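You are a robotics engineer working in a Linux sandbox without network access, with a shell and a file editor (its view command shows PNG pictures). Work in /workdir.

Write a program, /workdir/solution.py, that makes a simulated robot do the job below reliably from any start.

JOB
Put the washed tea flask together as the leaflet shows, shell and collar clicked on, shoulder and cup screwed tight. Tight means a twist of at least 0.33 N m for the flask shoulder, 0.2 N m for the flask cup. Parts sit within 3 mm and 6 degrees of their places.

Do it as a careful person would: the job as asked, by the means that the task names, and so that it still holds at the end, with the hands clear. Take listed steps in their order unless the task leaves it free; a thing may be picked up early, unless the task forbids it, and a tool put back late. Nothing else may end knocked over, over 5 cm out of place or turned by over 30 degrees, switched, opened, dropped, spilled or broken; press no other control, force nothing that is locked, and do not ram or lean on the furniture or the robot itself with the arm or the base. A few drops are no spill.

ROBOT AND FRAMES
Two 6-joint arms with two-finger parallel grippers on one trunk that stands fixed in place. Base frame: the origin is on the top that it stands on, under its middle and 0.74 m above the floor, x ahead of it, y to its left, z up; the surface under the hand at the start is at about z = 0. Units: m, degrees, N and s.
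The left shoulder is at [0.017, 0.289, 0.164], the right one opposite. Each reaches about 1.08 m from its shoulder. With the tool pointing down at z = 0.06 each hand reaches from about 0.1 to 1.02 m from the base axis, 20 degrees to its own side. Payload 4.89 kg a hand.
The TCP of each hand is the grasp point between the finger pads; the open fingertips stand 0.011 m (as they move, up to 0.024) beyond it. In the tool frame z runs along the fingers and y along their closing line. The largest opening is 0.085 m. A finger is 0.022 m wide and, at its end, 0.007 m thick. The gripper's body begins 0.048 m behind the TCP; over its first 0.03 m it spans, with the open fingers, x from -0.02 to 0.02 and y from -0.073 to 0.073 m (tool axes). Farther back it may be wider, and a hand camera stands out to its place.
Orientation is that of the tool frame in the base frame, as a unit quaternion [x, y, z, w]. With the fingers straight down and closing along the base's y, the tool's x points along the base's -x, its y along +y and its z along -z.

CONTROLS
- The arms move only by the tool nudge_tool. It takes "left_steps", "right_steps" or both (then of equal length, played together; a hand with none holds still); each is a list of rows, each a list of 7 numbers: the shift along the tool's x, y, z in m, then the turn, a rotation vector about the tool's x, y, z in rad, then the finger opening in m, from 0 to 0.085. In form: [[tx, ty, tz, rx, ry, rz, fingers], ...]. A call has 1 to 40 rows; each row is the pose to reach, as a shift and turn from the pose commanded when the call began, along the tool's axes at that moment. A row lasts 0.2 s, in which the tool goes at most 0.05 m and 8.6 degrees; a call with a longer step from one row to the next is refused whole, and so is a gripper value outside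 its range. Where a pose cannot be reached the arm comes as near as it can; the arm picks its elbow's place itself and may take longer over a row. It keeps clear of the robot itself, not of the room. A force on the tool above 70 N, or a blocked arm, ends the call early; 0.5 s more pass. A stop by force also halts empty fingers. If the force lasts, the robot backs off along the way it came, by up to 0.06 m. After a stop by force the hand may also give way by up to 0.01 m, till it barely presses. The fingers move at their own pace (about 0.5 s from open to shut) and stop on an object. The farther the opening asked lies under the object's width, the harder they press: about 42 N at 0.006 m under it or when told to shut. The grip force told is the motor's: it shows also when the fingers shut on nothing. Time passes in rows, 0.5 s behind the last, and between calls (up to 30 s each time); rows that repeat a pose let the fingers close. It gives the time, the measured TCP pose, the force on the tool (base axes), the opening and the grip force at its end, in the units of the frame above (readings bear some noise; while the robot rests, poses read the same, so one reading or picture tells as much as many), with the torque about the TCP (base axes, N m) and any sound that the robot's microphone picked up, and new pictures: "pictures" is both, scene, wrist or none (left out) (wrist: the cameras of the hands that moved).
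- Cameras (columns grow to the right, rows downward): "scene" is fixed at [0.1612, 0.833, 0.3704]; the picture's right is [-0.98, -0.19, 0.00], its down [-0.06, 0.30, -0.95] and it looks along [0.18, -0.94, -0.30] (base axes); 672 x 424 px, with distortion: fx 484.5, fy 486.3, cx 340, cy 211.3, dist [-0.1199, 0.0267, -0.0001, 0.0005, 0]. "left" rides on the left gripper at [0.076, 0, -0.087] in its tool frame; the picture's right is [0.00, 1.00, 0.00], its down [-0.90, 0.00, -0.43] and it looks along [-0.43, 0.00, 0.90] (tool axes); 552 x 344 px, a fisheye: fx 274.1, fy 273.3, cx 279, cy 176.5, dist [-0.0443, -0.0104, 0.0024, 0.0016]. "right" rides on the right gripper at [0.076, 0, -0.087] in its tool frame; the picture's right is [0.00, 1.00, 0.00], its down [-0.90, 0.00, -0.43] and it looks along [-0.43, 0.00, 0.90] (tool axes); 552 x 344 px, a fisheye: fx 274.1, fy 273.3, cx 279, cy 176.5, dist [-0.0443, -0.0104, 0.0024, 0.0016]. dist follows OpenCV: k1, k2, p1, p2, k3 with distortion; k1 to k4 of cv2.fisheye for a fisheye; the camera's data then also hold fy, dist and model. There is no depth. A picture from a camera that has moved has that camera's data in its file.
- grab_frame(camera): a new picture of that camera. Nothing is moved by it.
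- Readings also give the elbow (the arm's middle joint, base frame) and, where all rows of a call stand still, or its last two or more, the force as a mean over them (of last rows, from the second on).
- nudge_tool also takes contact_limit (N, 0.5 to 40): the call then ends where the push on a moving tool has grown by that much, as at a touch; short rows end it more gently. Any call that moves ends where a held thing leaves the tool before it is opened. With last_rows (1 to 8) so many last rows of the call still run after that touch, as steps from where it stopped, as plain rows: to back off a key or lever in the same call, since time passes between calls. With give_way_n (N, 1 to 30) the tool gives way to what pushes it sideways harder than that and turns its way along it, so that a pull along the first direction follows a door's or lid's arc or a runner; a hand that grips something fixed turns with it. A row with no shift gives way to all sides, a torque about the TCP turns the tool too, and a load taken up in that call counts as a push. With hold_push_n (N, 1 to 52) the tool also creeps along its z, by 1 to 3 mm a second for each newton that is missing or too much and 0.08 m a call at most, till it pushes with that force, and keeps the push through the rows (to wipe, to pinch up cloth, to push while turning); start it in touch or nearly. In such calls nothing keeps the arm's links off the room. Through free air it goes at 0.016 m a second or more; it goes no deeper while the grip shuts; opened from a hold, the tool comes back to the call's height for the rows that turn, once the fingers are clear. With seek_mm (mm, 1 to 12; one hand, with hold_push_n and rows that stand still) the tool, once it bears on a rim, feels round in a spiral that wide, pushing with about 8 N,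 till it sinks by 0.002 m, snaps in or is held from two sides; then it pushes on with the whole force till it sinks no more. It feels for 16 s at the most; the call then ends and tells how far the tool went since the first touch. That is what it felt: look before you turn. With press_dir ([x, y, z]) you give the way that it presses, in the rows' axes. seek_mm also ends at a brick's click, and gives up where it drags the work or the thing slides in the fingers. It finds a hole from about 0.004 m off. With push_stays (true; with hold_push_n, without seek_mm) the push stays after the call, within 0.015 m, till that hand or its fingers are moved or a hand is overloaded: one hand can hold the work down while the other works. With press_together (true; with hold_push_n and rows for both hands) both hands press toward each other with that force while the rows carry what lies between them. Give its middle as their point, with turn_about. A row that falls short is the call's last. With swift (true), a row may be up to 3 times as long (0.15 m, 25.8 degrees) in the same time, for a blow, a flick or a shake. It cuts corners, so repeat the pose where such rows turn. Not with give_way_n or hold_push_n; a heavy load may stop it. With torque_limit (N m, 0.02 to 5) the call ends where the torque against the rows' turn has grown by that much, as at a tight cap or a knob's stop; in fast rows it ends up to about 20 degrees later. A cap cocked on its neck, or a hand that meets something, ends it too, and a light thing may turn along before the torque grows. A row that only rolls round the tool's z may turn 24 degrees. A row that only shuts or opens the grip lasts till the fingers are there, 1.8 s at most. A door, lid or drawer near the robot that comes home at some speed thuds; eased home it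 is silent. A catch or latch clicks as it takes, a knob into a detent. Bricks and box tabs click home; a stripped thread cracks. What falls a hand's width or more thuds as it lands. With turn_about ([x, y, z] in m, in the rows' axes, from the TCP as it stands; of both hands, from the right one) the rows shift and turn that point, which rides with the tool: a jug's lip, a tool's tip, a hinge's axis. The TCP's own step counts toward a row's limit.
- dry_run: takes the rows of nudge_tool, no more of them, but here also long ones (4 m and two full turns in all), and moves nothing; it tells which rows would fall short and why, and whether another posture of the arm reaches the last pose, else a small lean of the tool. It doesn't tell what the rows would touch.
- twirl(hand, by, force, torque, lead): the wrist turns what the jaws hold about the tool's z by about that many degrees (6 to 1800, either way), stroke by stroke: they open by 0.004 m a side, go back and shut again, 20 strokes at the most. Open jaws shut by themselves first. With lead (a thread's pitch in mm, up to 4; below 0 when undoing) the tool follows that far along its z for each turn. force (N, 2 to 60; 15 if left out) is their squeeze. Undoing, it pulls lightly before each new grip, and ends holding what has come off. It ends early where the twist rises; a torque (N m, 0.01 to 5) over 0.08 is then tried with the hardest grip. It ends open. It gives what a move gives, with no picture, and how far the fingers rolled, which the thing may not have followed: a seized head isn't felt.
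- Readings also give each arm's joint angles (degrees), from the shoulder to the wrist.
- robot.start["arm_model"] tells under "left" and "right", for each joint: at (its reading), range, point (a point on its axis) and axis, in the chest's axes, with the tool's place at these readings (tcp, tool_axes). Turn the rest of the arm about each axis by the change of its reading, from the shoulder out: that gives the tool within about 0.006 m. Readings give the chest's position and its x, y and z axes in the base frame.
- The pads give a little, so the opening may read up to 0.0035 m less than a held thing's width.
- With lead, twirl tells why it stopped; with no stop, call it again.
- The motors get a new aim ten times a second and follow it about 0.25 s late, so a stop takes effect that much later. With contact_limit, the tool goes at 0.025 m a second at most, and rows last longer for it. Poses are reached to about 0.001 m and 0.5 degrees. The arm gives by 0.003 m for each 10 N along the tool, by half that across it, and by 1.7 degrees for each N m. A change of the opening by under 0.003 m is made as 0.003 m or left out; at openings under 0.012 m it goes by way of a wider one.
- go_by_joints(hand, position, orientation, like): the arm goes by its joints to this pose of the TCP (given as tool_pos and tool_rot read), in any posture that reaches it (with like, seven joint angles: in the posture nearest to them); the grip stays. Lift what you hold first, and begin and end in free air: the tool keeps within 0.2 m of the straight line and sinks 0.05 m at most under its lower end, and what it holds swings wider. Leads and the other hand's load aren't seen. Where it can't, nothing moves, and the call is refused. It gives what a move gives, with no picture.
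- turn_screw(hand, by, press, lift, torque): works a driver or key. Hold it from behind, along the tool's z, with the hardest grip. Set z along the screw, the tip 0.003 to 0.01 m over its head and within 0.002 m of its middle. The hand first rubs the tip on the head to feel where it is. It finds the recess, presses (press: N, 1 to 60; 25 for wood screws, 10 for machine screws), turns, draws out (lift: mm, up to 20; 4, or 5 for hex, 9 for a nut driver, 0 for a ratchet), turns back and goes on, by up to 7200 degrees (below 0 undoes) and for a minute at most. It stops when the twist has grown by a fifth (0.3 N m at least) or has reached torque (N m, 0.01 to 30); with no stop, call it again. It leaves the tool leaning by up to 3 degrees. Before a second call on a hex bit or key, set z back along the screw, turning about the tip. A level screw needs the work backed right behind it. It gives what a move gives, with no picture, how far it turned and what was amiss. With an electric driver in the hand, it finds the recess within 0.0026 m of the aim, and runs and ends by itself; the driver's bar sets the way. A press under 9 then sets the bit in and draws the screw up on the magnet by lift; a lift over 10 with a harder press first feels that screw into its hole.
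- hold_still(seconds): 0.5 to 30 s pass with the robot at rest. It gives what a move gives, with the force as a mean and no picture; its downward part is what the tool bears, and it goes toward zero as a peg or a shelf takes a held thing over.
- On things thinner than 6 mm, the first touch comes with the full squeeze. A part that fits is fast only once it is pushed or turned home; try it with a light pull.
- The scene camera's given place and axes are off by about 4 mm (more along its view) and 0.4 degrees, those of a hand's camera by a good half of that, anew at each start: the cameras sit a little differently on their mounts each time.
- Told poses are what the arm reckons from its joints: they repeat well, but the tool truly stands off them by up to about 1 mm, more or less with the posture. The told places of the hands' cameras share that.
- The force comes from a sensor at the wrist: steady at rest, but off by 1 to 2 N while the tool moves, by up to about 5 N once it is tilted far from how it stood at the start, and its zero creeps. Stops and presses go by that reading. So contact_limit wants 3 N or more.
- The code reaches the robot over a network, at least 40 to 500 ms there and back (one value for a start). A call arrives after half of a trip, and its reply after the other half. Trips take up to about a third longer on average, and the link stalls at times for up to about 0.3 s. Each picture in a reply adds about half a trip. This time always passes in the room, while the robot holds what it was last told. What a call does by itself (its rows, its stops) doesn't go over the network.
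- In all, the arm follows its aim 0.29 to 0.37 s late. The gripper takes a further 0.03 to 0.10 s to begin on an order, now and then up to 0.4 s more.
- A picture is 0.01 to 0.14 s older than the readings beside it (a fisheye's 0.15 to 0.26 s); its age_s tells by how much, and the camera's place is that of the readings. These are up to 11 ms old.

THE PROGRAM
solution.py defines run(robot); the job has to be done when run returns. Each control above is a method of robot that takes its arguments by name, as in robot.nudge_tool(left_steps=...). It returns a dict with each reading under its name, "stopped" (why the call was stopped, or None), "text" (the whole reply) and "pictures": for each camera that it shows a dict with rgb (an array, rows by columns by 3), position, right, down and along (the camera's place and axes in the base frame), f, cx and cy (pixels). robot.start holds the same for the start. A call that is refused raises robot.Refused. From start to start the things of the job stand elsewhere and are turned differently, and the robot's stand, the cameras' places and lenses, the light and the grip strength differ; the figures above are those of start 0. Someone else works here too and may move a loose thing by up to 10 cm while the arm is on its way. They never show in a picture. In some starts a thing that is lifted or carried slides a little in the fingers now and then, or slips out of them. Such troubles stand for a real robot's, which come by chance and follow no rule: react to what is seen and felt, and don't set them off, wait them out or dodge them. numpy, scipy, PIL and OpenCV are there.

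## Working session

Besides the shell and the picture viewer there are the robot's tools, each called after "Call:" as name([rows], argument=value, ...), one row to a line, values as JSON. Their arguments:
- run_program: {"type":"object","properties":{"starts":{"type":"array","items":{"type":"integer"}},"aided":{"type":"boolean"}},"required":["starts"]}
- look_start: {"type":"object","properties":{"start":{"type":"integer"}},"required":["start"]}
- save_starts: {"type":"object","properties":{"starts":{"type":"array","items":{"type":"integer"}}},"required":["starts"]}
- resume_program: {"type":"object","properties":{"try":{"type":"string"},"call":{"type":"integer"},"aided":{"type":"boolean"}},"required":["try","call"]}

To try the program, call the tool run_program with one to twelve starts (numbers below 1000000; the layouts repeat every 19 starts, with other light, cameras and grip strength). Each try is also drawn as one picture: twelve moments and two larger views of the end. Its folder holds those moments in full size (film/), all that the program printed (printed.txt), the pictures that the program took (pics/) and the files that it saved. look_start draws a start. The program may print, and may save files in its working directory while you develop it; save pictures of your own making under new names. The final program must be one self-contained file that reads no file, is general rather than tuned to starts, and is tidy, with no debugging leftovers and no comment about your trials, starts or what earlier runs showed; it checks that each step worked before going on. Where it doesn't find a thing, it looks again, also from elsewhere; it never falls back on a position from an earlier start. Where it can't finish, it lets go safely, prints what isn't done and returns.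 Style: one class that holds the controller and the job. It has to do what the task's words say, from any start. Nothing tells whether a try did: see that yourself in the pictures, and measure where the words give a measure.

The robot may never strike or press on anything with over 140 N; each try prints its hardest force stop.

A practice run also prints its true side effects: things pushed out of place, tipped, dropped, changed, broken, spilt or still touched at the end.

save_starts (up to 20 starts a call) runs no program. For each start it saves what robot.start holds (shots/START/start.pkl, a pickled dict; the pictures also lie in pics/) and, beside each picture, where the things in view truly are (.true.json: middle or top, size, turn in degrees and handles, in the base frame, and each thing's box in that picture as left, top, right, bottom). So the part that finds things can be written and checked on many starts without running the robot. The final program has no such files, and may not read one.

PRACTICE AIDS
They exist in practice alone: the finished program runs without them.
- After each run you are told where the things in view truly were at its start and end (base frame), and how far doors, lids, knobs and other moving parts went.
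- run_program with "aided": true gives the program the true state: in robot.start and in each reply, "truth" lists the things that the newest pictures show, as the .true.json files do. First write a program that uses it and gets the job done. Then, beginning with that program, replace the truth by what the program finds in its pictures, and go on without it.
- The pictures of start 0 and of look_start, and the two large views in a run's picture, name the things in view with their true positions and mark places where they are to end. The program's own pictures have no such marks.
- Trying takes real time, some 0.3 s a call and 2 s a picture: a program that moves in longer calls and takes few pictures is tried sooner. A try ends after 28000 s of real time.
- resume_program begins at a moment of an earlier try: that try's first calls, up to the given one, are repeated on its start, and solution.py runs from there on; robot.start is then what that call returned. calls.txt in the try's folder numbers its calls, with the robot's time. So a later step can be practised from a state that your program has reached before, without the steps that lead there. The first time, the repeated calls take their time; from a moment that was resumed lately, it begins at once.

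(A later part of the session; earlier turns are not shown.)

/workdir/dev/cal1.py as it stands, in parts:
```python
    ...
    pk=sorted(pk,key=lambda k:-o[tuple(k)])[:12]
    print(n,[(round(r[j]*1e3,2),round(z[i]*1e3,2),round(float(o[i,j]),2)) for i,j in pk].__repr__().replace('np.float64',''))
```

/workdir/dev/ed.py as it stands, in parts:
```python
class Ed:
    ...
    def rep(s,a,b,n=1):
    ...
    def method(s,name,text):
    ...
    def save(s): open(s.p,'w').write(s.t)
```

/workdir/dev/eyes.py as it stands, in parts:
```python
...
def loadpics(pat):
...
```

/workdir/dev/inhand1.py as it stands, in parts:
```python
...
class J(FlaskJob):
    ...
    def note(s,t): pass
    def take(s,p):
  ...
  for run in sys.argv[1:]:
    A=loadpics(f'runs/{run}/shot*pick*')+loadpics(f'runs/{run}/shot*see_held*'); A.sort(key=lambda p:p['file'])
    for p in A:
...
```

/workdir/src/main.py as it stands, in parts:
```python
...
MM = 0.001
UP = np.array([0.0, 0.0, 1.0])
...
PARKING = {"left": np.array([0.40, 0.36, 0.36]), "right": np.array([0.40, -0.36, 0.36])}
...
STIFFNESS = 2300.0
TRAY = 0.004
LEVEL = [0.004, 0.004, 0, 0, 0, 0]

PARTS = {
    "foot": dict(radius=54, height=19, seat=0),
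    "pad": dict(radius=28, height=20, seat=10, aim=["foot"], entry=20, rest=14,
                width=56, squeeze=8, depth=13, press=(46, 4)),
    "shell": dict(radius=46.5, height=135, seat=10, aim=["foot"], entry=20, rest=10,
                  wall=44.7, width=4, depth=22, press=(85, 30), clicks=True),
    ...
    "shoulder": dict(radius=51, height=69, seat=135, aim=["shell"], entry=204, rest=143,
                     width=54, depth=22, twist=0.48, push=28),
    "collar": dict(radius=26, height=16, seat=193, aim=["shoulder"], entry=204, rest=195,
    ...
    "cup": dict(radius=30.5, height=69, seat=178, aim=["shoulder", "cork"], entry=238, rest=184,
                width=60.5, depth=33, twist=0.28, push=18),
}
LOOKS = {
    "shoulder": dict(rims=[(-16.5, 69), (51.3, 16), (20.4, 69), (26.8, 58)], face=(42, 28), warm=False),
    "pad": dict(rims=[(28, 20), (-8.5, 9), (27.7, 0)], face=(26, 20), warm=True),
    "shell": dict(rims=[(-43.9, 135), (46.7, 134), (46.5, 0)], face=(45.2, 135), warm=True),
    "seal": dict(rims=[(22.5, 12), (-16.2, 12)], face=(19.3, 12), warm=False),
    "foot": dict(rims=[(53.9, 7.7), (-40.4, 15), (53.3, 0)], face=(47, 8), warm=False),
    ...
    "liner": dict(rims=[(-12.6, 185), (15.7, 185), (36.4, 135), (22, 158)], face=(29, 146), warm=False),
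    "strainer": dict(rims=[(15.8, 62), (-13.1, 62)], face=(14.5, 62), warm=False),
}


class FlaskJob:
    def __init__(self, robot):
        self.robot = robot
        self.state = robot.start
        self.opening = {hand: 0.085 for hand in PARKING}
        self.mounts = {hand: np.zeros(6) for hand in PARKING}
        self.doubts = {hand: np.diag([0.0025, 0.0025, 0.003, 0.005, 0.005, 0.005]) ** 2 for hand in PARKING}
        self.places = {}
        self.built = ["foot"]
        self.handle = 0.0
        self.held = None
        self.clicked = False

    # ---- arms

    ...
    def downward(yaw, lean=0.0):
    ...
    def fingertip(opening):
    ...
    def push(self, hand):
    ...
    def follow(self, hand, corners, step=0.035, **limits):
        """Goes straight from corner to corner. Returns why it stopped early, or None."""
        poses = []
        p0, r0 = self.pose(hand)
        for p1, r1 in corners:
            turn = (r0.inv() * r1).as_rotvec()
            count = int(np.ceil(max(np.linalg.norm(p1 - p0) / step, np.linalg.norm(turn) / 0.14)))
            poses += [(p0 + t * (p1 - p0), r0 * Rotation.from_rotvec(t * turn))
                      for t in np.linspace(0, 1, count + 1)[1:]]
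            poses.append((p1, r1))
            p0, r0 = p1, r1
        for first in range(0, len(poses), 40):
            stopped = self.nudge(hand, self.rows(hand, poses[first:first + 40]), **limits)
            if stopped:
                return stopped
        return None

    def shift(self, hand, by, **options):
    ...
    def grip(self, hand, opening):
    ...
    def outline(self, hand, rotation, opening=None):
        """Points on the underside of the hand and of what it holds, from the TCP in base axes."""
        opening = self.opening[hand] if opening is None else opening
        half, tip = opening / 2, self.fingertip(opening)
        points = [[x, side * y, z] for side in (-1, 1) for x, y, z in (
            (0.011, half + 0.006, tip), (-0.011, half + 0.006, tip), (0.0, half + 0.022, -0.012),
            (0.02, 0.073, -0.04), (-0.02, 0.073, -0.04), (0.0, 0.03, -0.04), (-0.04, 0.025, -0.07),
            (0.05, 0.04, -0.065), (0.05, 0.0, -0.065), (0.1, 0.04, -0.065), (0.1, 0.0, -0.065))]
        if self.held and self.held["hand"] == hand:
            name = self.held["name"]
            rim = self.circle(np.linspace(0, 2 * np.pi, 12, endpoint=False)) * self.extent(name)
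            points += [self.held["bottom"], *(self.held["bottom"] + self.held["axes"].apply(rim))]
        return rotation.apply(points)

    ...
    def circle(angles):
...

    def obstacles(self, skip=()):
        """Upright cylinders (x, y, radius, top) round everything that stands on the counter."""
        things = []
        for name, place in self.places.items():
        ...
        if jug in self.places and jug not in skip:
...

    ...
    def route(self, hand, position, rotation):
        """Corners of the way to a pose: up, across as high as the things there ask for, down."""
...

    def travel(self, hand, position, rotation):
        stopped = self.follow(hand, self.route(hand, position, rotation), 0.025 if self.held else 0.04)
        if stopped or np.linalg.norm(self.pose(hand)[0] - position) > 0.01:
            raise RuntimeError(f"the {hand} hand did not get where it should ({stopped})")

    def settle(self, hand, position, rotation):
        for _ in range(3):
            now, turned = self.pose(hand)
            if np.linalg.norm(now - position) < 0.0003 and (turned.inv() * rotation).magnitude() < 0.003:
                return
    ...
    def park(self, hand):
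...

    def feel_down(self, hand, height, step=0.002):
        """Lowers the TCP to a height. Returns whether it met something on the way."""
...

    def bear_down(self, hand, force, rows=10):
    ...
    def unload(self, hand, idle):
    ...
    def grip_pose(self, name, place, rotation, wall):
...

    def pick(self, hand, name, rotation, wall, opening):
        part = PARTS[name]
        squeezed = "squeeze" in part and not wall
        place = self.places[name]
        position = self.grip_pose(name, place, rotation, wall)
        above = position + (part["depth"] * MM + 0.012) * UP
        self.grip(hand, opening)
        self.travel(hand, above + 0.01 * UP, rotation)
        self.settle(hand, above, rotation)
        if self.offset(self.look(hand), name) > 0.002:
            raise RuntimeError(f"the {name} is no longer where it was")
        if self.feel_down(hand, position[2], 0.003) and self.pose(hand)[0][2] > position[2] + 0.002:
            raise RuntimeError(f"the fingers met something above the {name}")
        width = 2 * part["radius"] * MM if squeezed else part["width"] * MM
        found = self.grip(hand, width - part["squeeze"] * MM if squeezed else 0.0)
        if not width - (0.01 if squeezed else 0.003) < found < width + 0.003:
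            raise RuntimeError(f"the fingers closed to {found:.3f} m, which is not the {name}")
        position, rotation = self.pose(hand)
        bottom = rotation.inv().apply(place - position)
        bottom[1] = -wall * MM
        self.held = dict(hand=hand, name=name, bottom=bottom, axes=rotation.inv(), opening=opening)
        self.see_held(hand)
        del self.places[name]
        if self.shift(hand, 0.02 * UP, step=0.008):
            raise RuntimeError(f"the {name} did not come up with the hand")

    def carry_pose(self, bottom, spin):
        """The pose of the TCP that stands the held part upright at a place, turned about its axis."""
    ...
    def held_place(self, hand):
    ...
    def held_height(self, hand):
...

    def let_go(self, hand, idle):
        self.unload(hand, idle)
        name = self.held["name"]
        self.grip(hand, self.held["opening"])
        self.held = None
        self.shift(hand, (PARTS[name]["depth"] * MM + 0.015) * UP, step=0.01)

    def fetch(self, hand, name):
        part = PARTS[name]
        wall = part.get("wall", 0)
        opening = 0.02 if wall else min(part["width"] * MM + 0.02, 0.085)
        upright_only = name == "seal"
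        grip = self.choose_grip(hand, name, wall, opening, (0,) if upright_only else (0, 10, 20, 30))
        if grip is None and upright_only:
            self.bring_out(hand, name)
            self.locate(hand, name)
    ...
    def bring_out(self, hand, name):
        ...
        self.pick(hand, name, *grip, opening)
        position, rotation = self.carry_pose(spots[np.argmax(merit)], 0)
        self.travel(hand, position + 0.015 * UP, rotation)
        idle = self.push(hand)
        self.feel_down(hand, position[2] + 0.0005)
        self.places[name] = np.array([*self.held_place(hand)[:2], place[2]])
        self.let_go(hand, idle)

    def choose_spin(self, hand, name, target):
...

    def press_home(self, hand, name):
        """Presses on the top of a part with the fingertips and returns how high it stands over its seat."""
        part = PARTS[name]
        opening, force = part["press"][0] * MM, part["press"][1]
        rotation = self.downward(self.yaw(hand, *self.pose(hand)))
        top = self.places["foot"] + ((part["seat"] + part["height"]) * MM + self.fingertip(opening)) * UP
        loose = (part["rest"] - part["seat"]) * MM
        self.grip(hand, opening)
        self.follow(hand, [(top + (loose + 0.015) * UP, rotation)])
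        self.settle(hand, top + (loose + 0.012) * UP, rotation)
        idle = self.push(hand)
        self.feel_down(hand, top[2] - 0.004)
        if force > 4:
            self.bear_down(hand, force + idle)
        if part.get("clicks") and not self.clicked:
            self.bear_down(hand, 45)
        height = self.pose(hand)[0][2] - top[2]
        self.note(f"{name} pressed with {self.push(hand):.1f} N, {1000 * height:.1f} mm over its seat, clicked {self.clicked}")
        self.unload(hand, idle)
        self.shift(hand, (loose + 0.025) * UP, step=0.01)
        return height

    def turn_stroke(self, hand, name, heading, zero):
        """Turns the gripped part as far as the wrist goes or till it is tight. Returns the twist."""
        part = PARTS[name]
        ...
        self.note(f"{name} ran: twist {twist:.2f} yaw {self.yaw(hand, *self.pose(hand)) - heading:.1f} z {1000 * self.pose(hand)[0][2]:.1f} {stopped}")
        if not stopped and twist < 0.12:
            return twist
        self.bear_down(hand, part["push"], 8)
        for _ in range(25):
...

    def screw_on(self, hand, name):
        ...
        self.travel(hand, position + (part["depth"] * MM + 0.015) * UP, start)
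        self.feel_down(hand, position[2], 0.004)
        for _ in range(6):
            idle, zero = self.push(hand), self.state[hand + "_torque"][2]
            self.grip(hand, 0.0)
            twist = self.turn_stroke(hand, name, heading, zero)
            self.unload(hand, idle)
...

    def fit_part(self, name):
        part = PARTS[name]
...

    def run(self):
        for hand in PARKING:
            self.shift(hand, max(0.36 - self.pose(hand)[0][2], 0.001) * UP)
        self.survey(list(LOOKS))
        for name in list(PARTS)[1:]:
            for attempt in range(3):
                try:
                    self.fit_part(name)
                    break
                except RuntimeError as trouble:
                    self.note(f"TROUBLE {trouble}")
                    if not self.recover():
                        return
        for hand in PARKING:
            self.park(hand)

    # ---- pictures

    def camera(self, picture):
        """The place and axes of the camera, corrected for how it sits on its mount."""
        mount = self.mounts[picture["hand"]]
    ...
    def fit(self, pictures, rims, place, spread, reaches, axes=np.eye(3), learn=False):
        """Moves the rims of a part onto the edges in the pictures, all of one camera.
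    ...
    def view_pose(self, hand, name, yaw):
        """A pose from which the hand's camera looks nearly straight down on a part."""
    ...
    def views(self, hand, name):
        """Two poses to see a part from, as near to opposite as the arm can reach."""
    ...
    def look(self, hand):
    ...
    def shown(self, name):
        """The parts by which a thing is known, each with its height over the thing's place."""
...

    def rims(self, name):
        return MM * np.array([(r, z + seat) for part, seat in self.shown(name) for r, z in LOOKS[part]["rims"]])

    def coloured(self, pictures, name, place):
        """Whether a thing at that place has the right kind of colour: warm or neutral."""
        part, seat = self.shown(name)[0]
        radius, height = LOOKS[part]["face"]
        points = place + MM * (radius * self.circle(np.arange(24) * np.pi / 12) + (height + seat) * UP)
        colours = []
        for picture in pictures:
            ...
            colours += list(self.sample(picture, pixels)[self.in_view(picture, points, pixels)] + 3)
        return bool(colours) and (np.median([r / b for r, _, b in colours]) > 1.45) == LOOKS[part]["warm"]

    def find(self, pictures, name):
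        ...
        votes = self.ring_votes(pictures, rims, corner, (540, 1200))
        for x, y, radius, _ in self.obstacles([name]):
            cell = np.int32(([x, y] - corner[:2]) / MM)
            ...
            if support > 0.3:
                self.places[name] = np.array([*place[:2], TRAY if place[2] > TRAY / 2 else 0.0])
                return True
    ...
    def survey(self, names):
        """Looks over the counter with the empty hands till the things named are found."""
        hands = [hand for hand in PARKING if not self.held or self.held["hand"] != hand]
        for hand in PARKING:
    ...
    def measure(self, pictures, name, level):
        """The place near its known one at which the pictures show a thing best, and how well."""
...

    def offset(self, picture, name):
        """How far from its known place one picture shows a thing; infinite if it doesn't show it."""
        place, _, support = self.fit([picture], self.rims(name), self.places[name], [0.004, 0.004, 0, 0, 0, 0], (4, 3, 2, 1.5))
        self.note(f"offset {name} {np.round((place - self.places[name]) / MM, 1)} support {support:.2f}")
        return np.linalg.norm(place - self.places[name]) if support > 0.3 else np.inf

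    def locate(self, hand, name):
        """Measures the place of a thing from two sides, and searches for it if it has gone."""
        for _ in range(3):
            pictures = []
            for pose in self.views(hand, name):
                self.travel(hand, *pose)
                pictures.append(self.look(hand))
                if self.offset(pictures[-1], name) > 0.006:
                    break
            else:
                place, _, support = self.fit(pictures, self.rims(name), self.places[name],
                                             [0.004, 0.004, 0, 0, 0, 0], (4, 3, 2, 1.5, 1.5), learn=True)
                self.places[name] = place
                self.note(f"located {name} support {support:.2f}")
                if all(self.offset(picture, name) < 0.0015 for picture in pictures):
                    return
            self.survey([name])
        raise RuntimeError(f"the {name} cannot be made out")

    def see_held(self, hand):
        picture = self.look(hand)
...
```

```bash
cd /workdir && cp src/main.py src/main_v1.py && cat > dev/e1.py <<'EOF'
import sys; sys.path.insert(0,'/workdir/dev')
from ed import Ed
import re
e=Ed()
e.t=re.sub(r' aim=\[[^\]]*\],','',e.t)
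e.rep('''width=54, depth=22, twist=0.48, push=28),''','''width=54, depth=22, press=(30, 4), twist=0.48, push=28),''')
e.rep('''width=60.5, depth=33, twist=0.28, push=18),''','''width=60.5, depth=33, press=(20, 4), twist=0.28, push=18),''')
e.rep('''    "strainer": dict(rims=[(15.8, 62), (-13.1, 62)], face=(14.5, 62), warm=False),
}
''','''    "strainer": dict(rims=[(15.8, 62), (-13.1, 62)], face=(14.5, 62), warm=False),
}

STAGES = {
    "foot": LOOKS["foot"],
    "pad": LOOKS["foot"],
    "shell": dict(rims=[(-43.9, 145), (46.7, 144)], face=(45.2, 145), warm=True),
    "liner": dict(rims=[(-12.6, 204), (15.7, 204), (36.4, 154), (22, 177)], face=(29, 165), warm=False),
    "seal": dict(rims=[(-43.9, 145), (46.7, 144)], face=(45.2, 145), warm=True),
    "shoulder": dict(rims=[(51.3, 151), (-16.3, 204), (26.8, 193)], face=(42, 163), warm=False),
    "collar": dict(rims=[(51.3, 151), (26, 209), (-16.3, 204)], face=(42, 163), warm=False),
    "strainer": dict(rims=[(51.3, 151), (26, 209), (-13.1, 224), (15.8, 224)], face=(42, 163), warm=False),
    "cork": dict(rims=[(51.3, 151), (26, 209), (16.4, 238)], face=(9, 238), warm=True),
    "cup": dict(rims=[(51.3, 151), (27.7, 244.5), (26, 247)], face=(15, 247), warm=True),
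}
''')
e.method('nudge','''
    def holds(self, hand):
        return self.held is not None and self.held["hand"] == hand

    def nudge(self, hand, rows, **limits):
        """Plays rows, listens for a click and notices a lost part. Returns why it stopped early, if it did."""
        self.state = self.robot.nudge_tool(**{hand + "_steps": [list(map(float, r)) for r in rows]}, **limits)
        self.clicked |= any(line.startswith("heard") and ("snap" in line or "click" in line)
                            for line in self.state["text"].splitlines())
        stopped = self.state["stopped"] or ""
        if self.holds(hand) and (LOST in stopped or self.state[hand + "_grip_force"] < 1.0
                                 or self.state[hand + "_grip_width"] < self.held["width"] - 0.003):
            name, self.held = self.held["name"], None
            raise RuntimeError(f"the {name} slipped out of the fingers")
        return stopped
''')
e.rep('TRAY = 0.004\n','TRAY = 0.004\nLOST = "left the tool"\n')
e.rep('''Returns why it stopped early, or None."""''','''Returns why it stopped early, if it did."""''')
e.rep('''                return stopped
        return None
''','''                return stopped
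        return ""
''')
e.rep('if self.held and self.held["hand"] == hand:','if self.holds(hand):',2)
e.rep('if not self.held or self.held["hand"] != hand]','if not self.holds(hand)]')
e.method('obstacles','''
    def bodies(self, skip=()):
        """Upright cylinders (x, y, radius, top) round everything that stands on the counter."""
        things = []
        for name, place in self.places.items():
            for part in [] if name in skip else self.built if name == "foot" else [name]:
                top = PARTS[part]["height"] + (PARTS[part]["rest"] if name != part else 0)
                things.append([*place[:2], PARTS[part]["radius"] * MM, place[2] + top * MM])
        return np.array(things).reshape(-1, 4)

    def obstacles(self, skip=()):
        """The bodies and the shell's handle, which may point anywhere once the flask has been twisted."""
        things = list(self.bodies(skip))
        jug = "foot" if "shell" in self.built else "shell"
        if jug in self.places and jug not in skip:
            for angle in range(0, 360, 30) if "shoulder" in self.built else [self.handle]:
                x, y, z = self.places[jug] + 0.07 * self.circle(np.radians(angle))
                things.append([x, y, 0.025, z + 0.11])
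        return np.array(things).reshape(-1, 4)
''')
e.method('travel','''
    def travel(self, hand, position, rotation):
        for _ in range(2):
            stopped = self.follow(hand, self.route(hand, position, rotation), 0.025 if self.holds(hand) else 0.04)
            if LOST not in stopped:
                break
        if stopped or np.linalg.norm(self.pose(hand)[0] - position) > 0.01:
            raise RuntimeError(f"the {hand} hand did not get where it should")
''')
e.method('feel_down','''
    def feel_down(self, hand, height, slack=0.002, step=0.002):
        """Lowers the TCP to a height and returns whether it met something.

        A touch more than the slack above that height counts only if it comes twice at the same spot.
        """
        last = np.inf
        for _ in range(4):
            if not self.shift(hand, (height - self.pose(hand)[0][2]) * UP, step=step, contact_limit=4.0):
                return False
            now = self.pose(hand)[0][2]
            if now < height + slack or now > last - 0.001:
                break
            last = now
        return True

    def reach_round(self, hand, name, height):
        """Lowers the open fingers round a part."""
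        if self.feel_down(hand, height, step=0.003) and self.pose(hand)[0][2] > height + 0.002:
            raise RuntimeError(f"the fingers met something above the {name}")

    def close_on(self, hand, name, width, squeeze=None):
        """Grips a part, fully or by so much, and opens again if the width is not that of the part."""
        opening = self.opening[hand]
        found = self.grip(hand, width - squeeze if squeeze else 0.0)
        if not width - (squeeze or 0.0) - 0.003 < found < width + 0.003 or self.state[hand + "_grip_force"] < 1.5:
            self.grip(hand, opening)
            raise RuntimeError(f"the fingers closed to {found:.3f} m, which is not the {name}")
        return found
''')
e.method('pick','''
    def pick(self, hand, name, rotation, wall, opening):
        part = PARTS[name]
        place = self.places[name]
        position = self.grip_pose(name, place, rotation, wall)
        above = position + (part["depth"] * MM + 0.012) * UP
        self.grip(hand, opening)
        self.travel(hand, above + 0.01 * UP, rotation)
        self.settle(hand, above, rotation)
        if self.offset(self.look(hand), name) > 0.002:
            raise RuntimeError(f"the {name} is no longer where it was")
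        self.reach_round(hand, name, position[2])
        if "squeeze" in part and not wall:
            width = self.close_on(hand, name, 2 * part["radius"] * MM, part["squeeze"] * MM)
        else:
            width = self.close_on(hand, name, part["width"] * MM)
        position, rotation = self.pose(hand)
        bottom = rotation.inv().apply(place - position)
        bottom[1] = -wall * MM
        self.held = dict(hand=hand, name=name, bottom=bottom, axes=rotation.inv(),
                         opening=opening, width=width, origin=self.places.pop(name))
        self.see_grip(self.look(hand))
        if self.shift(hand, 0.02 * UP, step=0.008):
            raise RuntimeError(f"the {name} did not come up with the hand")
''')
e.method('let_go','''
    def let_go(self, hand, idle):
        self.unload(hand, idle)
        held, self.held = self.held, None
        self.grip(hand, held["opening"])
        self.shift(hand, (PARTS[held["name"]]["depth"] * MM + 0.015) * UP, step=0.01)

    def set_down(self, hand, spot):
        position, rotation = self.carry_pose(spot, 0)
        self.travel(hand, position + 0.02 * UP, rotation)
        idle = self.push(hand)
        self.feel_down(hand, position[2] - 0.005, 0.008)
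        self.places[self.held["name"]] = np.array([*self.held_place(hand)[:2], spot[2]])
        self.let_go(hand, idle)
''')
e.rep('''        position, rotation = self.carry_pose(spots[np.argmax(merit)], 0)
        self.travel(hand, position + 0.015 * UP, rotation)
        idle = self.push(hand)
        self.feel_down(hand, position[2] + 0.0005)
        self.places[name] = np.array([*self.held_place(hand)[:2], place[2]])
        self.let_go(hand, idle)
''','''        self.set_down(hand, spots[np.argmax(merit)])
''')
e.method('set_in','''
    def line_up(self, hand, name, spin):
        """Brings the held part over the flask, with a last look at both."""
        for _ in range(3):
            yaw = self.yaw(hand, *self.carry_pose(self.places["foot"], spin))
            self.travel(hand, *self.view_pose(hand, "foot", yaw))
            if self.offset(self.look(hand), "foot") > 0.0015:
                self.locate(hand, "foot")
            entry = self.places["foot"] + PARTS[name]["entry"] * MM * UP
            self.travel(hand, *self.carry_pose(entry + 0.018 * UP, spin))
            picture = self.look(hand)
            self.see_slide(picture)
            if name != "pad" or self.offset(picture, "foot") < 0.003:
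                self.settle(hand, *self.carry_pose(entry + 0.006 * UP, spin))
                return
        raise RuntimeError("the flask is no longer where it was")

    def set_in(self, hand, name):
        """Lowers the held part onto the flask till it rests where it should, and lets go."""
        spin = self.choose_spin(hand, name, self.places["foot"])
        self.line_up(hand, name, spin)
        idle = self.push(hand)
        rest = PARTS[name]["rest"] * MM
        shifts = [np.zeros(3), *(0.0012 * self.circle(np.arange(6) * np.pi / 3)),
                  *(0.0025 * self.circle(np.arange(8) * np.pi / 4))]
        for shift in shifts:
            if shift.any():
                height = self.held_height(hand)
                self.unload(hand, idle)
                self.shift(hand, 0.003 * UP)
                self.settle(hand, *self.carry_pose(self.places["foot"] + shift + (height + 0.003) * UP, spin))
            home = self.pose(hand)[0][2] - self.held_height(hand) + rest
            if self.held_height(hand) < rest + 0.03 or not self.feel_down(hand, home + 0.012, step=0.004):
                if not self.feel_down(hand, home - 0.007, 0.01):
                    raise RuntimeError(f"the {name} finds nothing to rest on")
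            self.note(f"{name} stops {1000 * (self.held_height(hand) - rest):.1f} mm over its rest, off {np.round((self.held_place(hand) - self.places['foot'])[:2] / MM, 1)}")
            if self.held_height(hand) < rest + 0.003:
                self.let_go(hand, idle)
                return
        raise RuntimeError(f"the {name} does not go in")
''')
e.method('press_home','''
    def press_home(self, hand, name):
        """Presses on the top of a part with the fingertips and checks that it is down on its seat."""
        part = PARTS[name]
        opening, force = part["press"][0] * MM, part["press"][1]
        rotation = self.downward(self.yaw(hand, *self.pose(hand)))
        top = self.places["foot"] + ((part["seat"] + part["height"]) * MM + self.fingertip(opening)) * UP
        loose = (part["rest"] - part["seat"]) * MM
        self.grip(hand, opening)
        self.follow(hand, [(top + (loose + 0.015) * UP, rotation)])
        self.settle(hand, top + (loose + 0.012) * UP, rotation)
        idle = self.push(hand)
        touched = self.feel_down(hand, top[2] - 0.005, 0.007 + (0 if "twist" in part else loose))
        if touched and force > 4:
            self.bear_down(hand, force + idle)
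        if touched and part.get("clicks") and not self.clicked:
            self.bear_down(hand, 45)
        height = self.pose(hand)[0][2] - top[2]
        self.note(f"{name} pressed with {self.push(hand):.1f} N, {1000 * height:.1f} mm over its seat, clicked {self.clicked}")
        self.unload(hand, idle)
        self.shift(hand, (loose + 0.025) * UP, step=0.01)
        if not touched or height > 0.002:
            raise RuntimeError(f"the {name} is not on its seat")
''')
e.rep('''        if not stopped and twist < 0.12:
            return twist
''','''        if LOST in stopped or not stopped and twist < 0.12:
            return 0.0
''')
e.rep('''        self.feel_down(hand, position[2], 0.004)
        for _ in range(6):
            idle, zero = self.push(hand), self.state[hand + "_torque"][2]
            self.grip(hand, 0.0)
''','''        self.reach_round(hand, name, position[2])
        for _ in range(6):
            idle, zero = self.push(hand), self.state[hand + "_torque"][2]
            self.close_on(hand, name, part["width"] * MM)
''')
e.method('fit_part','''
    # ---- the job

    def hand_for(self, name):
        return "left" if self.places[name][1] > self.places["foot"][1] else "right"

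    def put_on(self, name):
        self.hand = self.hand_for(name)
        self.park("right" if self.hand == "left" else "left")
        self.clicked = False
        self.locate(self.hand, "foot")
        self.locate(self.hand, name)
        self.fetch(self.hand, name)
        self.set_in(self.hand, name)
        self.built.append(name)
        if name == "shell":
            self.handle = 180.0

    def fasten(self, name):
        if "twist" in PARTS[name]:
            self.screw_on(self.hand, name)
        self.press_home(self.hand, name)

    def empty_hands(self):
        if self.held:
            self.set_down(self.held["hand"], self.held["origin"])

    def start_afresh(self):
        self.empty_hands()
        self.survey([name for name in LOOKS if name not in self.built])

    def back_off(self):
        self.park(self.hand)

    def persist(self, step, name, remedy, tries):
        for left in range(tries - 1, -1, -1):
            try:
                if left < tries - 1:
                    remedy()
                return step(name)
            except (RuntimeError, self.robot.Refused) as trouble:
                self.note(f"TROUBLE {trouble}")
                if not left:
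                    raise

    def fit_part(self, name):
        self.persist(self.put_on, name, self.start_afresh, 5)
        self.persist(self.fasten, name, self.back_off, 3)
''')
e.rep('''        self.clicked = False

    # ---- arms''','''        self.hand = "left"
        self.clicked = False

    # ---- arms''')
e.method('run','''
    def run(self):
        to_do = list(PARTS)[1:]
        try:
            for hand in PARKING:
                self.shift(hand, max(0.36 - self.pose(hand)[0][2], 0.001) * UP)
            self.survey(list(LOOKS))
            while to_do:
                self.fit_part(to_do[0])
                to_do.pop(0)
        except (RuntimeError, self.robot.Refused) as trouble:
            print(f"Stopped because {trouble}. Not fitted: {', '.join(to_do)}.")
        for step in (self.empty_hands, lambda: self.park("left"), lambda: self.park("right")):
            try:
                step()
            except (RuntimeError, self.robot.Refused) as trouble:
                print(f"While clearing the hands: {trouble}.")
        if not to_do:
            print("The flask is put together.")
''')
e.method('shown','''
    def looks(self, name):
        return STAGES[self.built[-1]] if name == "foot" else LOOKS[name]
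''')
e.method('rims','''
    def rims(self, name):
        return MM * np.array(self.looks(name)["rims"])
''')
e.rep('''        part, seat = self.shown(name)[0]
        radius, height = LOOKS[part]["face"]
        points = place + MM * (radius * self.circle(np.arange(24) * np.pi / 12) + (height + seat) * UP)
''','''        radius, height = self.looks(name)["face"]
        points = place + MM * (radius * self.circle(np.arange(24) * np.pi / 12) + height * UP)
''')
e.rep('== LOOKS[part]["warm"]','== self.looks(name)["warm"]')
e.rep('for x, y, radius, _ in self.obstacles([name]):','for x, y, radius, _ in self.bodies([name]):')
e.rep('np.array([*place[:2], TRAY if place[2] > TRAY / 2 else 0.0])','np.array([*place[:2], corner[2]])')
e.method('offset','''
    def offset(self, picture, name):
        """How far from its known place one picture shows a thing; infinite if it doesn't show it."""
        place, _, support = self.fit([picture], self.rims(name), self.places[name], LEVEL, (3, 2, 1.5))
        self.note(f"offset {name} {np.round((place - self.places[name]) / MM, 1)} support {support:.2f}")
        return np.linalg.norm(place - self.places[name]) if support > 0.27 else np.inf
''')
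e.method('locate','''
    def locate(self, hand, name):
        """Measures the place of a thing from two sides, and searches for it if it has gone."""
        for _ in range(4):
            pictures = []
            for pose in self.views(hand, name):
                self.travel(hand, *pose)
                pictures.append(self.look(hand))
            if not pictures:
                break
            fits = [self.measure(pictures, name, level) for level in ((0.0,) if name == "foot" else (TRAY, 0.0))]
            support, place = max(fits, key=lambda fit: fit[0] + 0.05 * (fit[1][2] > TRAY / 2))
            self.note(f"located {name} support {[round(f[0], 2) for f in fits]} by {np.round((place - self.places[name]) / MM, 1)}")
            if support > 0.33 and self.coloured(pictures, name, place):
                self.places[name] = self.fit(pictures, self.rims(name), place, LEVEL, (2, 1.5, 1.5), learn=True)[0]
                if all(self.offset(picture, name) < 0.0015 for picture in pictures):
                    return
            self.survey([name])
        raise RuntimeError(f"the {name} cannot be made out")
''')
e.method('see_held','''
    def sight(self, picture, bottom, spread, reaches):
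        """How well and where, in the tool's axes, a picture shows the held part, starting from a guess."""
        position, rotation = picture["tool"]
        place, _, support = self.fit([dict(picture, load=None)], self.rims(self.held["name"]),
                                     position + rotation.apply(bottom), spread, reaches,
                                     (rotation * self.held["axes"]).as_matrix())
        return support, rotation.inv().apply(place - position)

    def see_grip(self, picture):
        """Measures how a part sits in the fingers while it still stands on the counter."""
        held = self.held
        held["bottom"] = self.sight(picture, held["bottom"], [0.002, 0.002, 0, 0, 0, 0], (5, 4, 3, 2))[1]
        held["seen"] = self.sight(picture, held["bottom"], FREE, (3, 2, 1.5))[1]

    def see_slide(self, picture):
        """Allows for how far the part has slid in the fingers since it was gripped."""
        held = self.held
        down = held["axes"].apply(-UP)
        fits = [self.sight(picture, held["seen"] + drop * down, FREE, (3, 2, 1.5)) for drop in np.arange(0, 0.013, 0.002)]
        support, seen = max(fits, key=lambda fit: fit[0])
        slide = (seen - held["seen"]) * [1, 0, 1]
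        self.note(f"slide {held['name']} {np.round(slide / MM, 1)} supports {[round(f[0], 2) for f in fits]}")
        if support > fits[0][0] + 0.05 or np.linalg.norm(fits[0][1] - held["seen"]) > 0.0015:
            held["bottom"] = held["bottom"] + slide
            held["seen"] = seen
''')
e.rep('LEVEL = [0.004, 0.004, 0, 0, 0, 0]\n','LEVEL = [0.004, 0.004, 0, 0, 0, 0]\nFREE = [0.002, 0.002, 0.002, 0, 0, 0]\n')
e.save()
EOF
python dev/e1.py && cat > dev/slide1.py <<'EOF'
import sys,glob; sys.path.insert(0,'dev'); sys.path.insert(0,'src')
from inhand1 import *
R={}
for run in sys.argv[1:]:
    A=loadpics(f'{run}/shot*see_held*')
    for a,b in zip(A,A[1:]):
        if a['tag']!=b['tag']: continue
        n=a['tag'].split('_')[-1]; j=J(); j.take(a); j.note=lambda t: R.setdefault(n,[]).append(run[-3:]+t[6+len(n):])
        j.held=dict(a['held'],axes=Rotation.from_quat(a['held']['axes'])); j.see_grip(a); j.take(b); j.see_slide(b)
for n,v in R.items():
    for t in v: print(n,t.replace('np.float64','').replace('(','').replace(')',''))
EOF
python dev/slide1.py runs/026* runs/027* | head -70 | cut -c1-130
```

```text
pad 112 [-1.1 -0.   1.6] supports [np.float320.34, np.float320.34, np.float320.29, np.float320.18, np.float320.2, np.float320.16, 
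pad 113 [-0.6 -0.   1.5] supports [np.float320.37, np.float320.37, np.float320.36, np.float320.23, np.float320.13, np.float320.15,
pad 114 [-0.8 -0.   0.4] supports [np.float320.37, np.float320.37, np.float320.17, np.float320.16, np.float320.12, np.float320.13,
pad 115 [-0.3 -0.   0.5] supports [np.float320.42, np.float320.39, np.float320.26, np.float320.15, np.float320.14, np.float320.12,
pad 116 [ 0.3 -0.   1.2] supports [np.float320.32, np.float320.3, np.float320.29, np.float320.2, np.float320.16, np.float320.19, n
pad 117 [-0.9 -0.   0.7] supports [np.float320.3, np.float320.3, np.float320.25, np.float320.15, np.float320.17, np.float320.13, n
pad 118 [-0.6  0.   1.4] supports [np.float320.37, np.float320.44, np.float320.41, np.float320.21, np.float320.17, np.float320.19,
pad 119 [-0.2  0.   0.4] supports [np.float320.33, np.float320.31, np.float320.3, np.float320.14, np.float320.16, np.float320.15, 
shell 112 [ 0.1 -0.   0.8] supports [np.float320.3, np.float320.46, np.float320.38, np.float320.24, np.float320.19, np.float320.19
shell 113 [ 0.4 -0.   0.3] supports [np.float320.29, np.float320.19, np.float320.2, np.float320.24, np.float320.29, np.float320.13
shell 114 [0.3 0.  0.6] supports [np.float320.39, np.float320.25, np.float320.14, np.float320.16, np.float320.18, np.float320.11, 
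shell 115 [ 1.4 -0.   0.6] supports [np.float320.35, np.float320.4, np.float320.42, np.float320.22, np.float320.18, np.float320.19
shell 116 [ 0.8  0.  -0. ] supports [np.float320.23, np.float320.24, np.float320.17, np.float320.2, np.float320.2, np.float320.17,
shell 117 [ 0.4 -0.   2.4] supports [np.float320.36, np.float320.39, np.float320.4, np.float320.28, np.float320.19, np.float320.23
shell 118 [ 0.2 -0.   0.5] supports [np.float320.41, np.float320.35, np.float320.24, np.float320.25, np.float320.22, np.float320.2
shell 119 [ 0.8 -0.   1.5] supports [np.float320.35, np.float320.43, np.float320.46, np.float320.35, np.float320.27, np.float320.2
liner 112 [0.  0.  0.1] supports [np.float320.41, np.float320.4, np.float320.3, np.float320.2, np.float320.21, np.float320.16, np.
liner 113 [-0.2  0.   0.8] supports [np.float320.42, np.float320.47, np.float320.3, np.float320.17, np.float320.18, np.float320.17
liner 114 [ 0.3 -0.   0.2] supports [np.float320.37, np.float320.38, np.float320.32, np.float320.2, np.float320.13, np.float320.2,
liner 115 [-0.2  0.   0.2] supports [np.float320.42, np.float320.45, np.float320.27, np.float320.23, np.float320.18, np.float320.1
liner 116 [ 0.   0.  -0.6] supports [np.float320.47, np.float320.33, np.float320.22, np.float320.21, np.float320.26, np.float320.1
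liner 118 [-0.1  0.   0.8] supports [np.float320.39, np.float320.44, np.float320.36, np.float320.21, np.float320.18, np.float320.1
liner 119 [-0.4  0.   2.2] supports [np.float320.39, np.float320.39, np.float320.32, np.float320.23, np.float320.2, np.float320.18
seal 112 [ 0.1 -0.  -0.9] supports [np.float320.71, np.float320.63, np.float320.48, np.float320.29, np.float320.27, np.float320.23
seal 113 [ 0.2 -0.  -0.5] supports [np.float320.77, np.float320.77, np.float320.58, np.float320.19, np.float320.28, np.float320.35
seal 114 [ 0.4  0.  -0.5] supports [np.float320.75, np.float320.66, np.float320.53, np.float320.34, np.float320.33, np.float320.32
seal 115 [ 0.1  0.  -0.4] supports [np.float320.76, np.float320.71, np.float320.55, np.float320.31, np.float320.34, np.float320.37
seal 116 [-0.1  0.  -0.4] supports [np.float320.8, np.float320.75, np.float320.64, np.float320.09, np.float320.28, np.float320.4, 
seal 118 [-1.9  0.   4.9] supports [np.float320.49, np.float320.49, np.float320.5, np.float320.54, np.float320.22, np.float320.28,
seal 119 [-0.1  0.  -0.4] supports [np.float320.76, np.float320.7, np.float320.53, np.float320.14, np.float320.29, np.float320.3, 
shoulder 112 [-0.1  0.   0.1] supports [np.float320.46, np.float320.45, np.float320.32, np.float320.22, np.float320.17, np.float32
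shoulder 113 [-0.  0. -0.] supports [np.float320.46, np.float320.47, np.float320.29, np.float320.17, np.float320.17, np.float320.2
shoulder 114 [0.1 0.  0.2] supports [np.float320.5, np.float320.53, np.float320.29, np.float320.15, np.float320.11, np.float320.29
shoulder 115 [ 0.  -0.   0.2] supports [np.float320.46, np.float320.46, np.float320.24, np.float320.19, np.float320.15, np.float32
shoulder 116 [-0.2 -0.  -0.3] supports [np.float320.55, np.float320.48, np.float320.26, np.float320.16, np.float320.27, np.float32
shoulder 118 [-0.1  0.   0.3] supports [np.float320.43, np.float320.45, np.float320.29, np.float320.15, np.float320.19, np.float32
shoulder 119 [-0.  -0.   0.4] supports [np.float320.43, np.float320.44, np.float320.41, np.float320.25, np.float320.19, np.float32
collar 114 [-0.2  0.   0.5] supports [np.float320.79, np.float320.79, np.float320.79, np.float320.31, np.float320.27, np.float320.
collar 115 [-0.4  0.   0.2] supports [np.float320.82, np.float320.82, np.float320.83, np.float320.25, np.float320.28, np.float320.
collar 116 [-0.1  0.   0.2] supports [np.float320.57, np.float320.56, np.float320.19, np.float320.16, np.float320.11, np.float320.
collar 118 [-0.  -0.   0.4] supports [np.float320.56, np.float320.54, np.float320.27, np.float320.14, np.float320.14, np.float320.
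collar 119 [ 0.  -0.   0.4] supports [np.float320.44, np.float320.45, np.float320.33, np.float320.35, np.float320.15, np.float320.
strainer 114 [-0.7  0.   0.2] supports [np.float320.61, np.float320.64, np.float320.25, np.float320.21, np.float320.23, np.float32
strainer 118 [-0.1 -0.   0.1] supports [np.float320.28, np.float320.2, np.float320.16, np.float320.22, np.float320.16, np.float320
strainer 119 [-0.2  0.  -0.3] supports [np.float320.69, np.float320.6, np.float320.32, np.float320.22, np.float320.24, np.float320
cork 114 [ 0.   0.  -0.1] supports [np.float320.64, np.float320.56, np.float320.54, np.float320.12, np.float320.19, np.float320.23
cork 118 [ 0.   0.  -0.2] supports [np.float320.77, np.float320.73, np.float320.12, np.float320.2, np.float320.17, np.float320.18,
cork 119 [0.2 0.  0.2] supports [np.float320.74, np.float320.67, np.float320.7, np.float320.16, np.float320.11, np.float320.21, np
cup 114 [ 0.3  0.  -0.1] supports [np.float320.48, np.float320.46, np.float320.32, np.float320.14, np.float320.2, np.float320.13, 
cup 119 [-0.1  0.   0. ] supports [np.float320.43, np.float320.48, np.float320.26, np.float320.25, np.float320.26, np.float320.18,
```

```bash
cd /workdir && grep -h "held seal\|held shell\|held liner\|held pad" runs/027_start11[789]/log.txt | cut -c1-100 | head -24; python dev/show.py 1 2 0 0 552 344 'runs/027_start118/shot*see_held_seal*' 'runs/027_start117/shot*see_held_shell*' 'runs/027_start119/shot*see_held_liner*' 'runs/027_start119/shot*see_held_pad*'
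```

```text
[142.4] held pad true-believed [ 1.1 -0.3  0. ] tilt 0 w 0.0507 gf 8.4
[153.3] held pad true-believed [ 0.7 -0.   0.5] tilt 0 w 0.0503 gf 7.6
[226.0] held shell true-believed [0.7 0.6 0. ] tilt 0 w 0.0041 gf 39.4
[237.2] held shell true-believed [-0.6  1.9  3.7] tilt 0 w 0.0041 gf 39.0
[128.9] held pad true-believed [ 0.8 -0.1 -0. ] tilt 0 w 0.05 gf 5.8
[138.6] held pad true-believed [ 0.7 -0.4  0.5] tilt 0 w 0.05 gf 5.2
[205.3] held shell true-believed [0.6 0.6 0. ] tilt 0 w 0.0035 gf 34.1
[218.3] held shell true-believed [ 0.1 -0.   0.3] tilt 0 w 0.0035 gf 34.4
[285.4] held liner true-believed [ 0.9 -0.2  0. ] tilt 0 w 0.0315 gf 37.8
[295.5] held liner true-believed [ 0.7 -0.3  0.5] tilt 0 w 0.0315 gf 37.8
[359.6] held seal true-believed [ 2.5 -0.   1. ] tilt 5 w 0.0092 gf 38.4
[371.3] held seal true-believed [2.3 0.2 1.4] tilt 5 w 0.0092 gf 37.6
[128.3] held pad true-believed [ 0.7  3.  -0. ] tilt 0 w 0.0513 gf 7.8
[137.8] held pad true-believed [-0.2  3.   0.3] tilt 0 w 0.0509 gf 7.3
[201.4] held shell true-believed [-0.4 -1.5 -0. ] tilt 0 w 0.0042 gf 33.0
[213.2] held shell true-believed [-0.4 -0.3 -0.4] tilt 0 w 0.0042 gf 32.1
[282.2] held liner true-believed [0.2 0.1 0. ] tilt 0 w 0.0319 gf 35.8
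[292.4] held liner true-believed [-0.8  0.3 -0.1] tilt 0 w 0.0319 gf 35.3
[355.2] held seal true-believed [ 0.   0.5 -0. ] tilt 0 w 0.0091 gf 35.6
[366.9] held seal true-believed [-0.3  0.1  0.3] tilt 0 w 0.0091 gf 35.7
```

View /workdir/view/m.png

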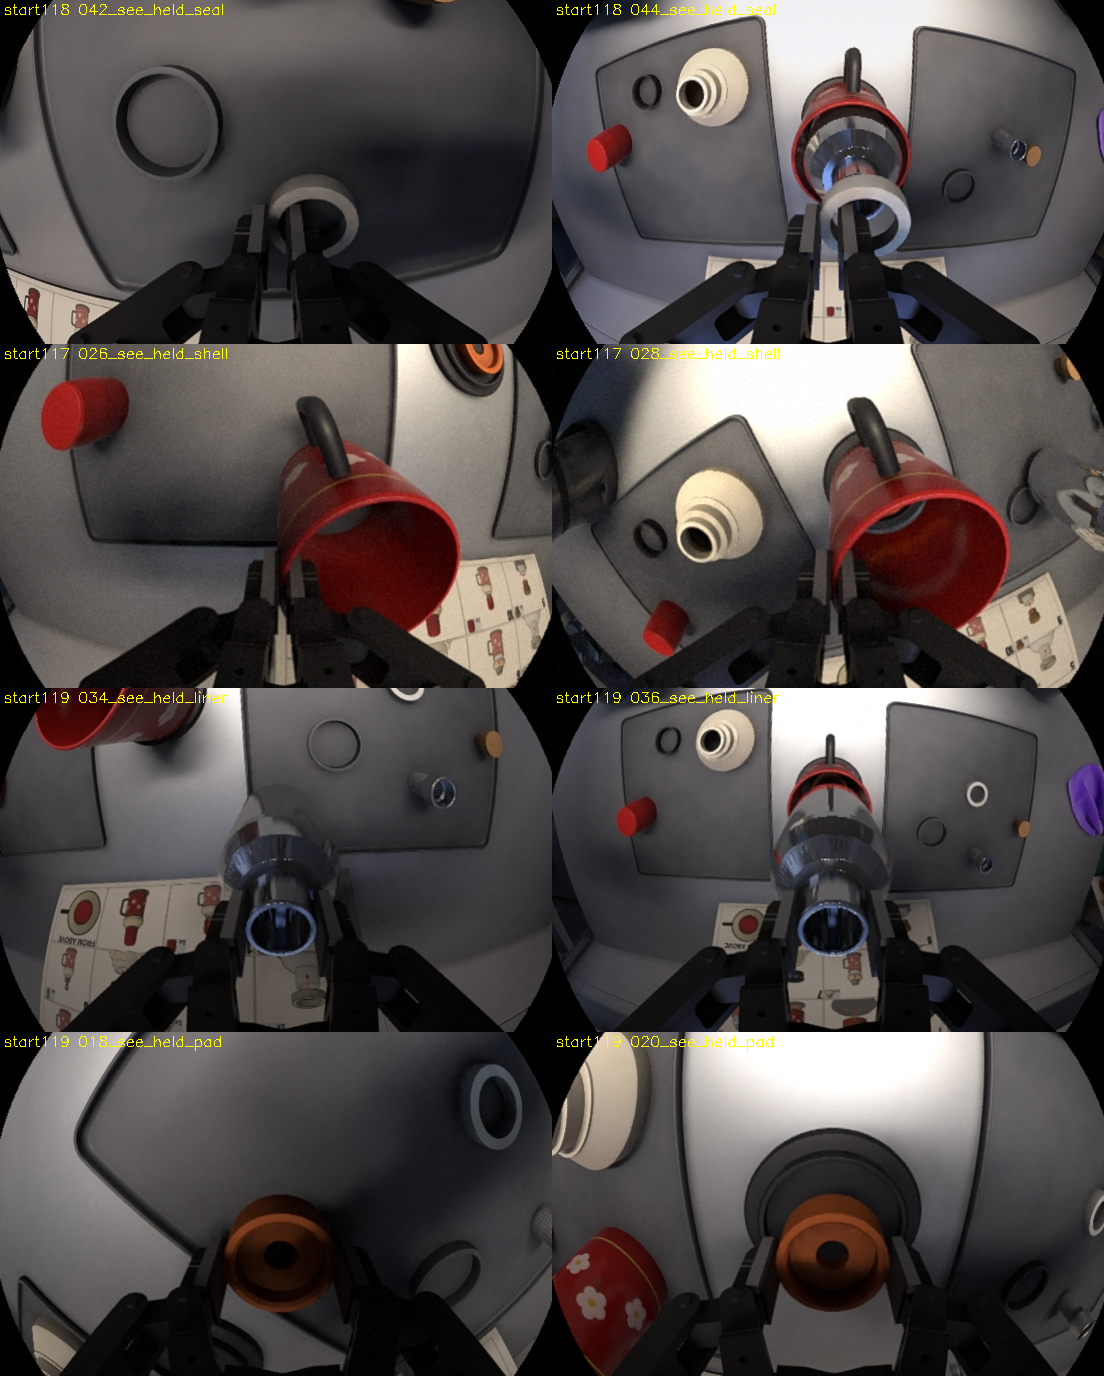

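```bash
cd /workdir && for r in runs/026* runs/027*; do echo -n "${r: -3}: "; grep -h "in hand flat" $r/log.txt | sed 's/.*flat //; s/support.*//' | awk '{n=$1; $1=""; gsub(/[][]/,""); split($0,a," "); if(!(n in s)){s[n]=1; printf "%s %s,%s | ", n, a[1],a[2]}}'; echo; done | cut -c1-220
```

```text
112: 
113: 
114: pad -0.5,-0. | shell 0.1,1.7 | liner -0.7,0.2 | seal 0.3,0.3 | shoulder 0.2,1.5 | collar 0.3,0.8 | strainer -0.5,-0.2 | cork -0.7,-0.2 | cup 0.,1.7 | 
115: pad -0.2,0.1 | shell -0.5,1.1 | liner -0.1,1.1 | seal 0.4,-0.2 | shoulder 0.4,0.1 | collar 0.,-0.7 | 
116: pad -0.5,-0.2 | shell 1.5,-1.2 | liner -0.1,-0.2 | seal 0.2,0.6 | shoulder 0.3,-1.1 | collar -0.6,-1. | 
117: pad -0.2,0.3 | shell -0.2,-1. | 
118: pad -0.2,0.1 | shell 0.2,-0.1 | liner -0.,0.2 | seal -2.2,-0.4 | shoulder 0.3,-1.1 | collar -0.4,-0.7 | strainer -0.7,-0.7 | cork 0.1,-0.3 | cup -0.1,-0.9 | 
119: pad -0.3,0. | shell -0.2,1.3 | liner -0.2,-1.2 | seal 0.5,-0.2 | shoulder 0.6,1.7 | collar -0.1,0.9 | strainer -0.3,-0.5 | cork -0.1,-0.1 | cup 0.4,0.9 | 
```

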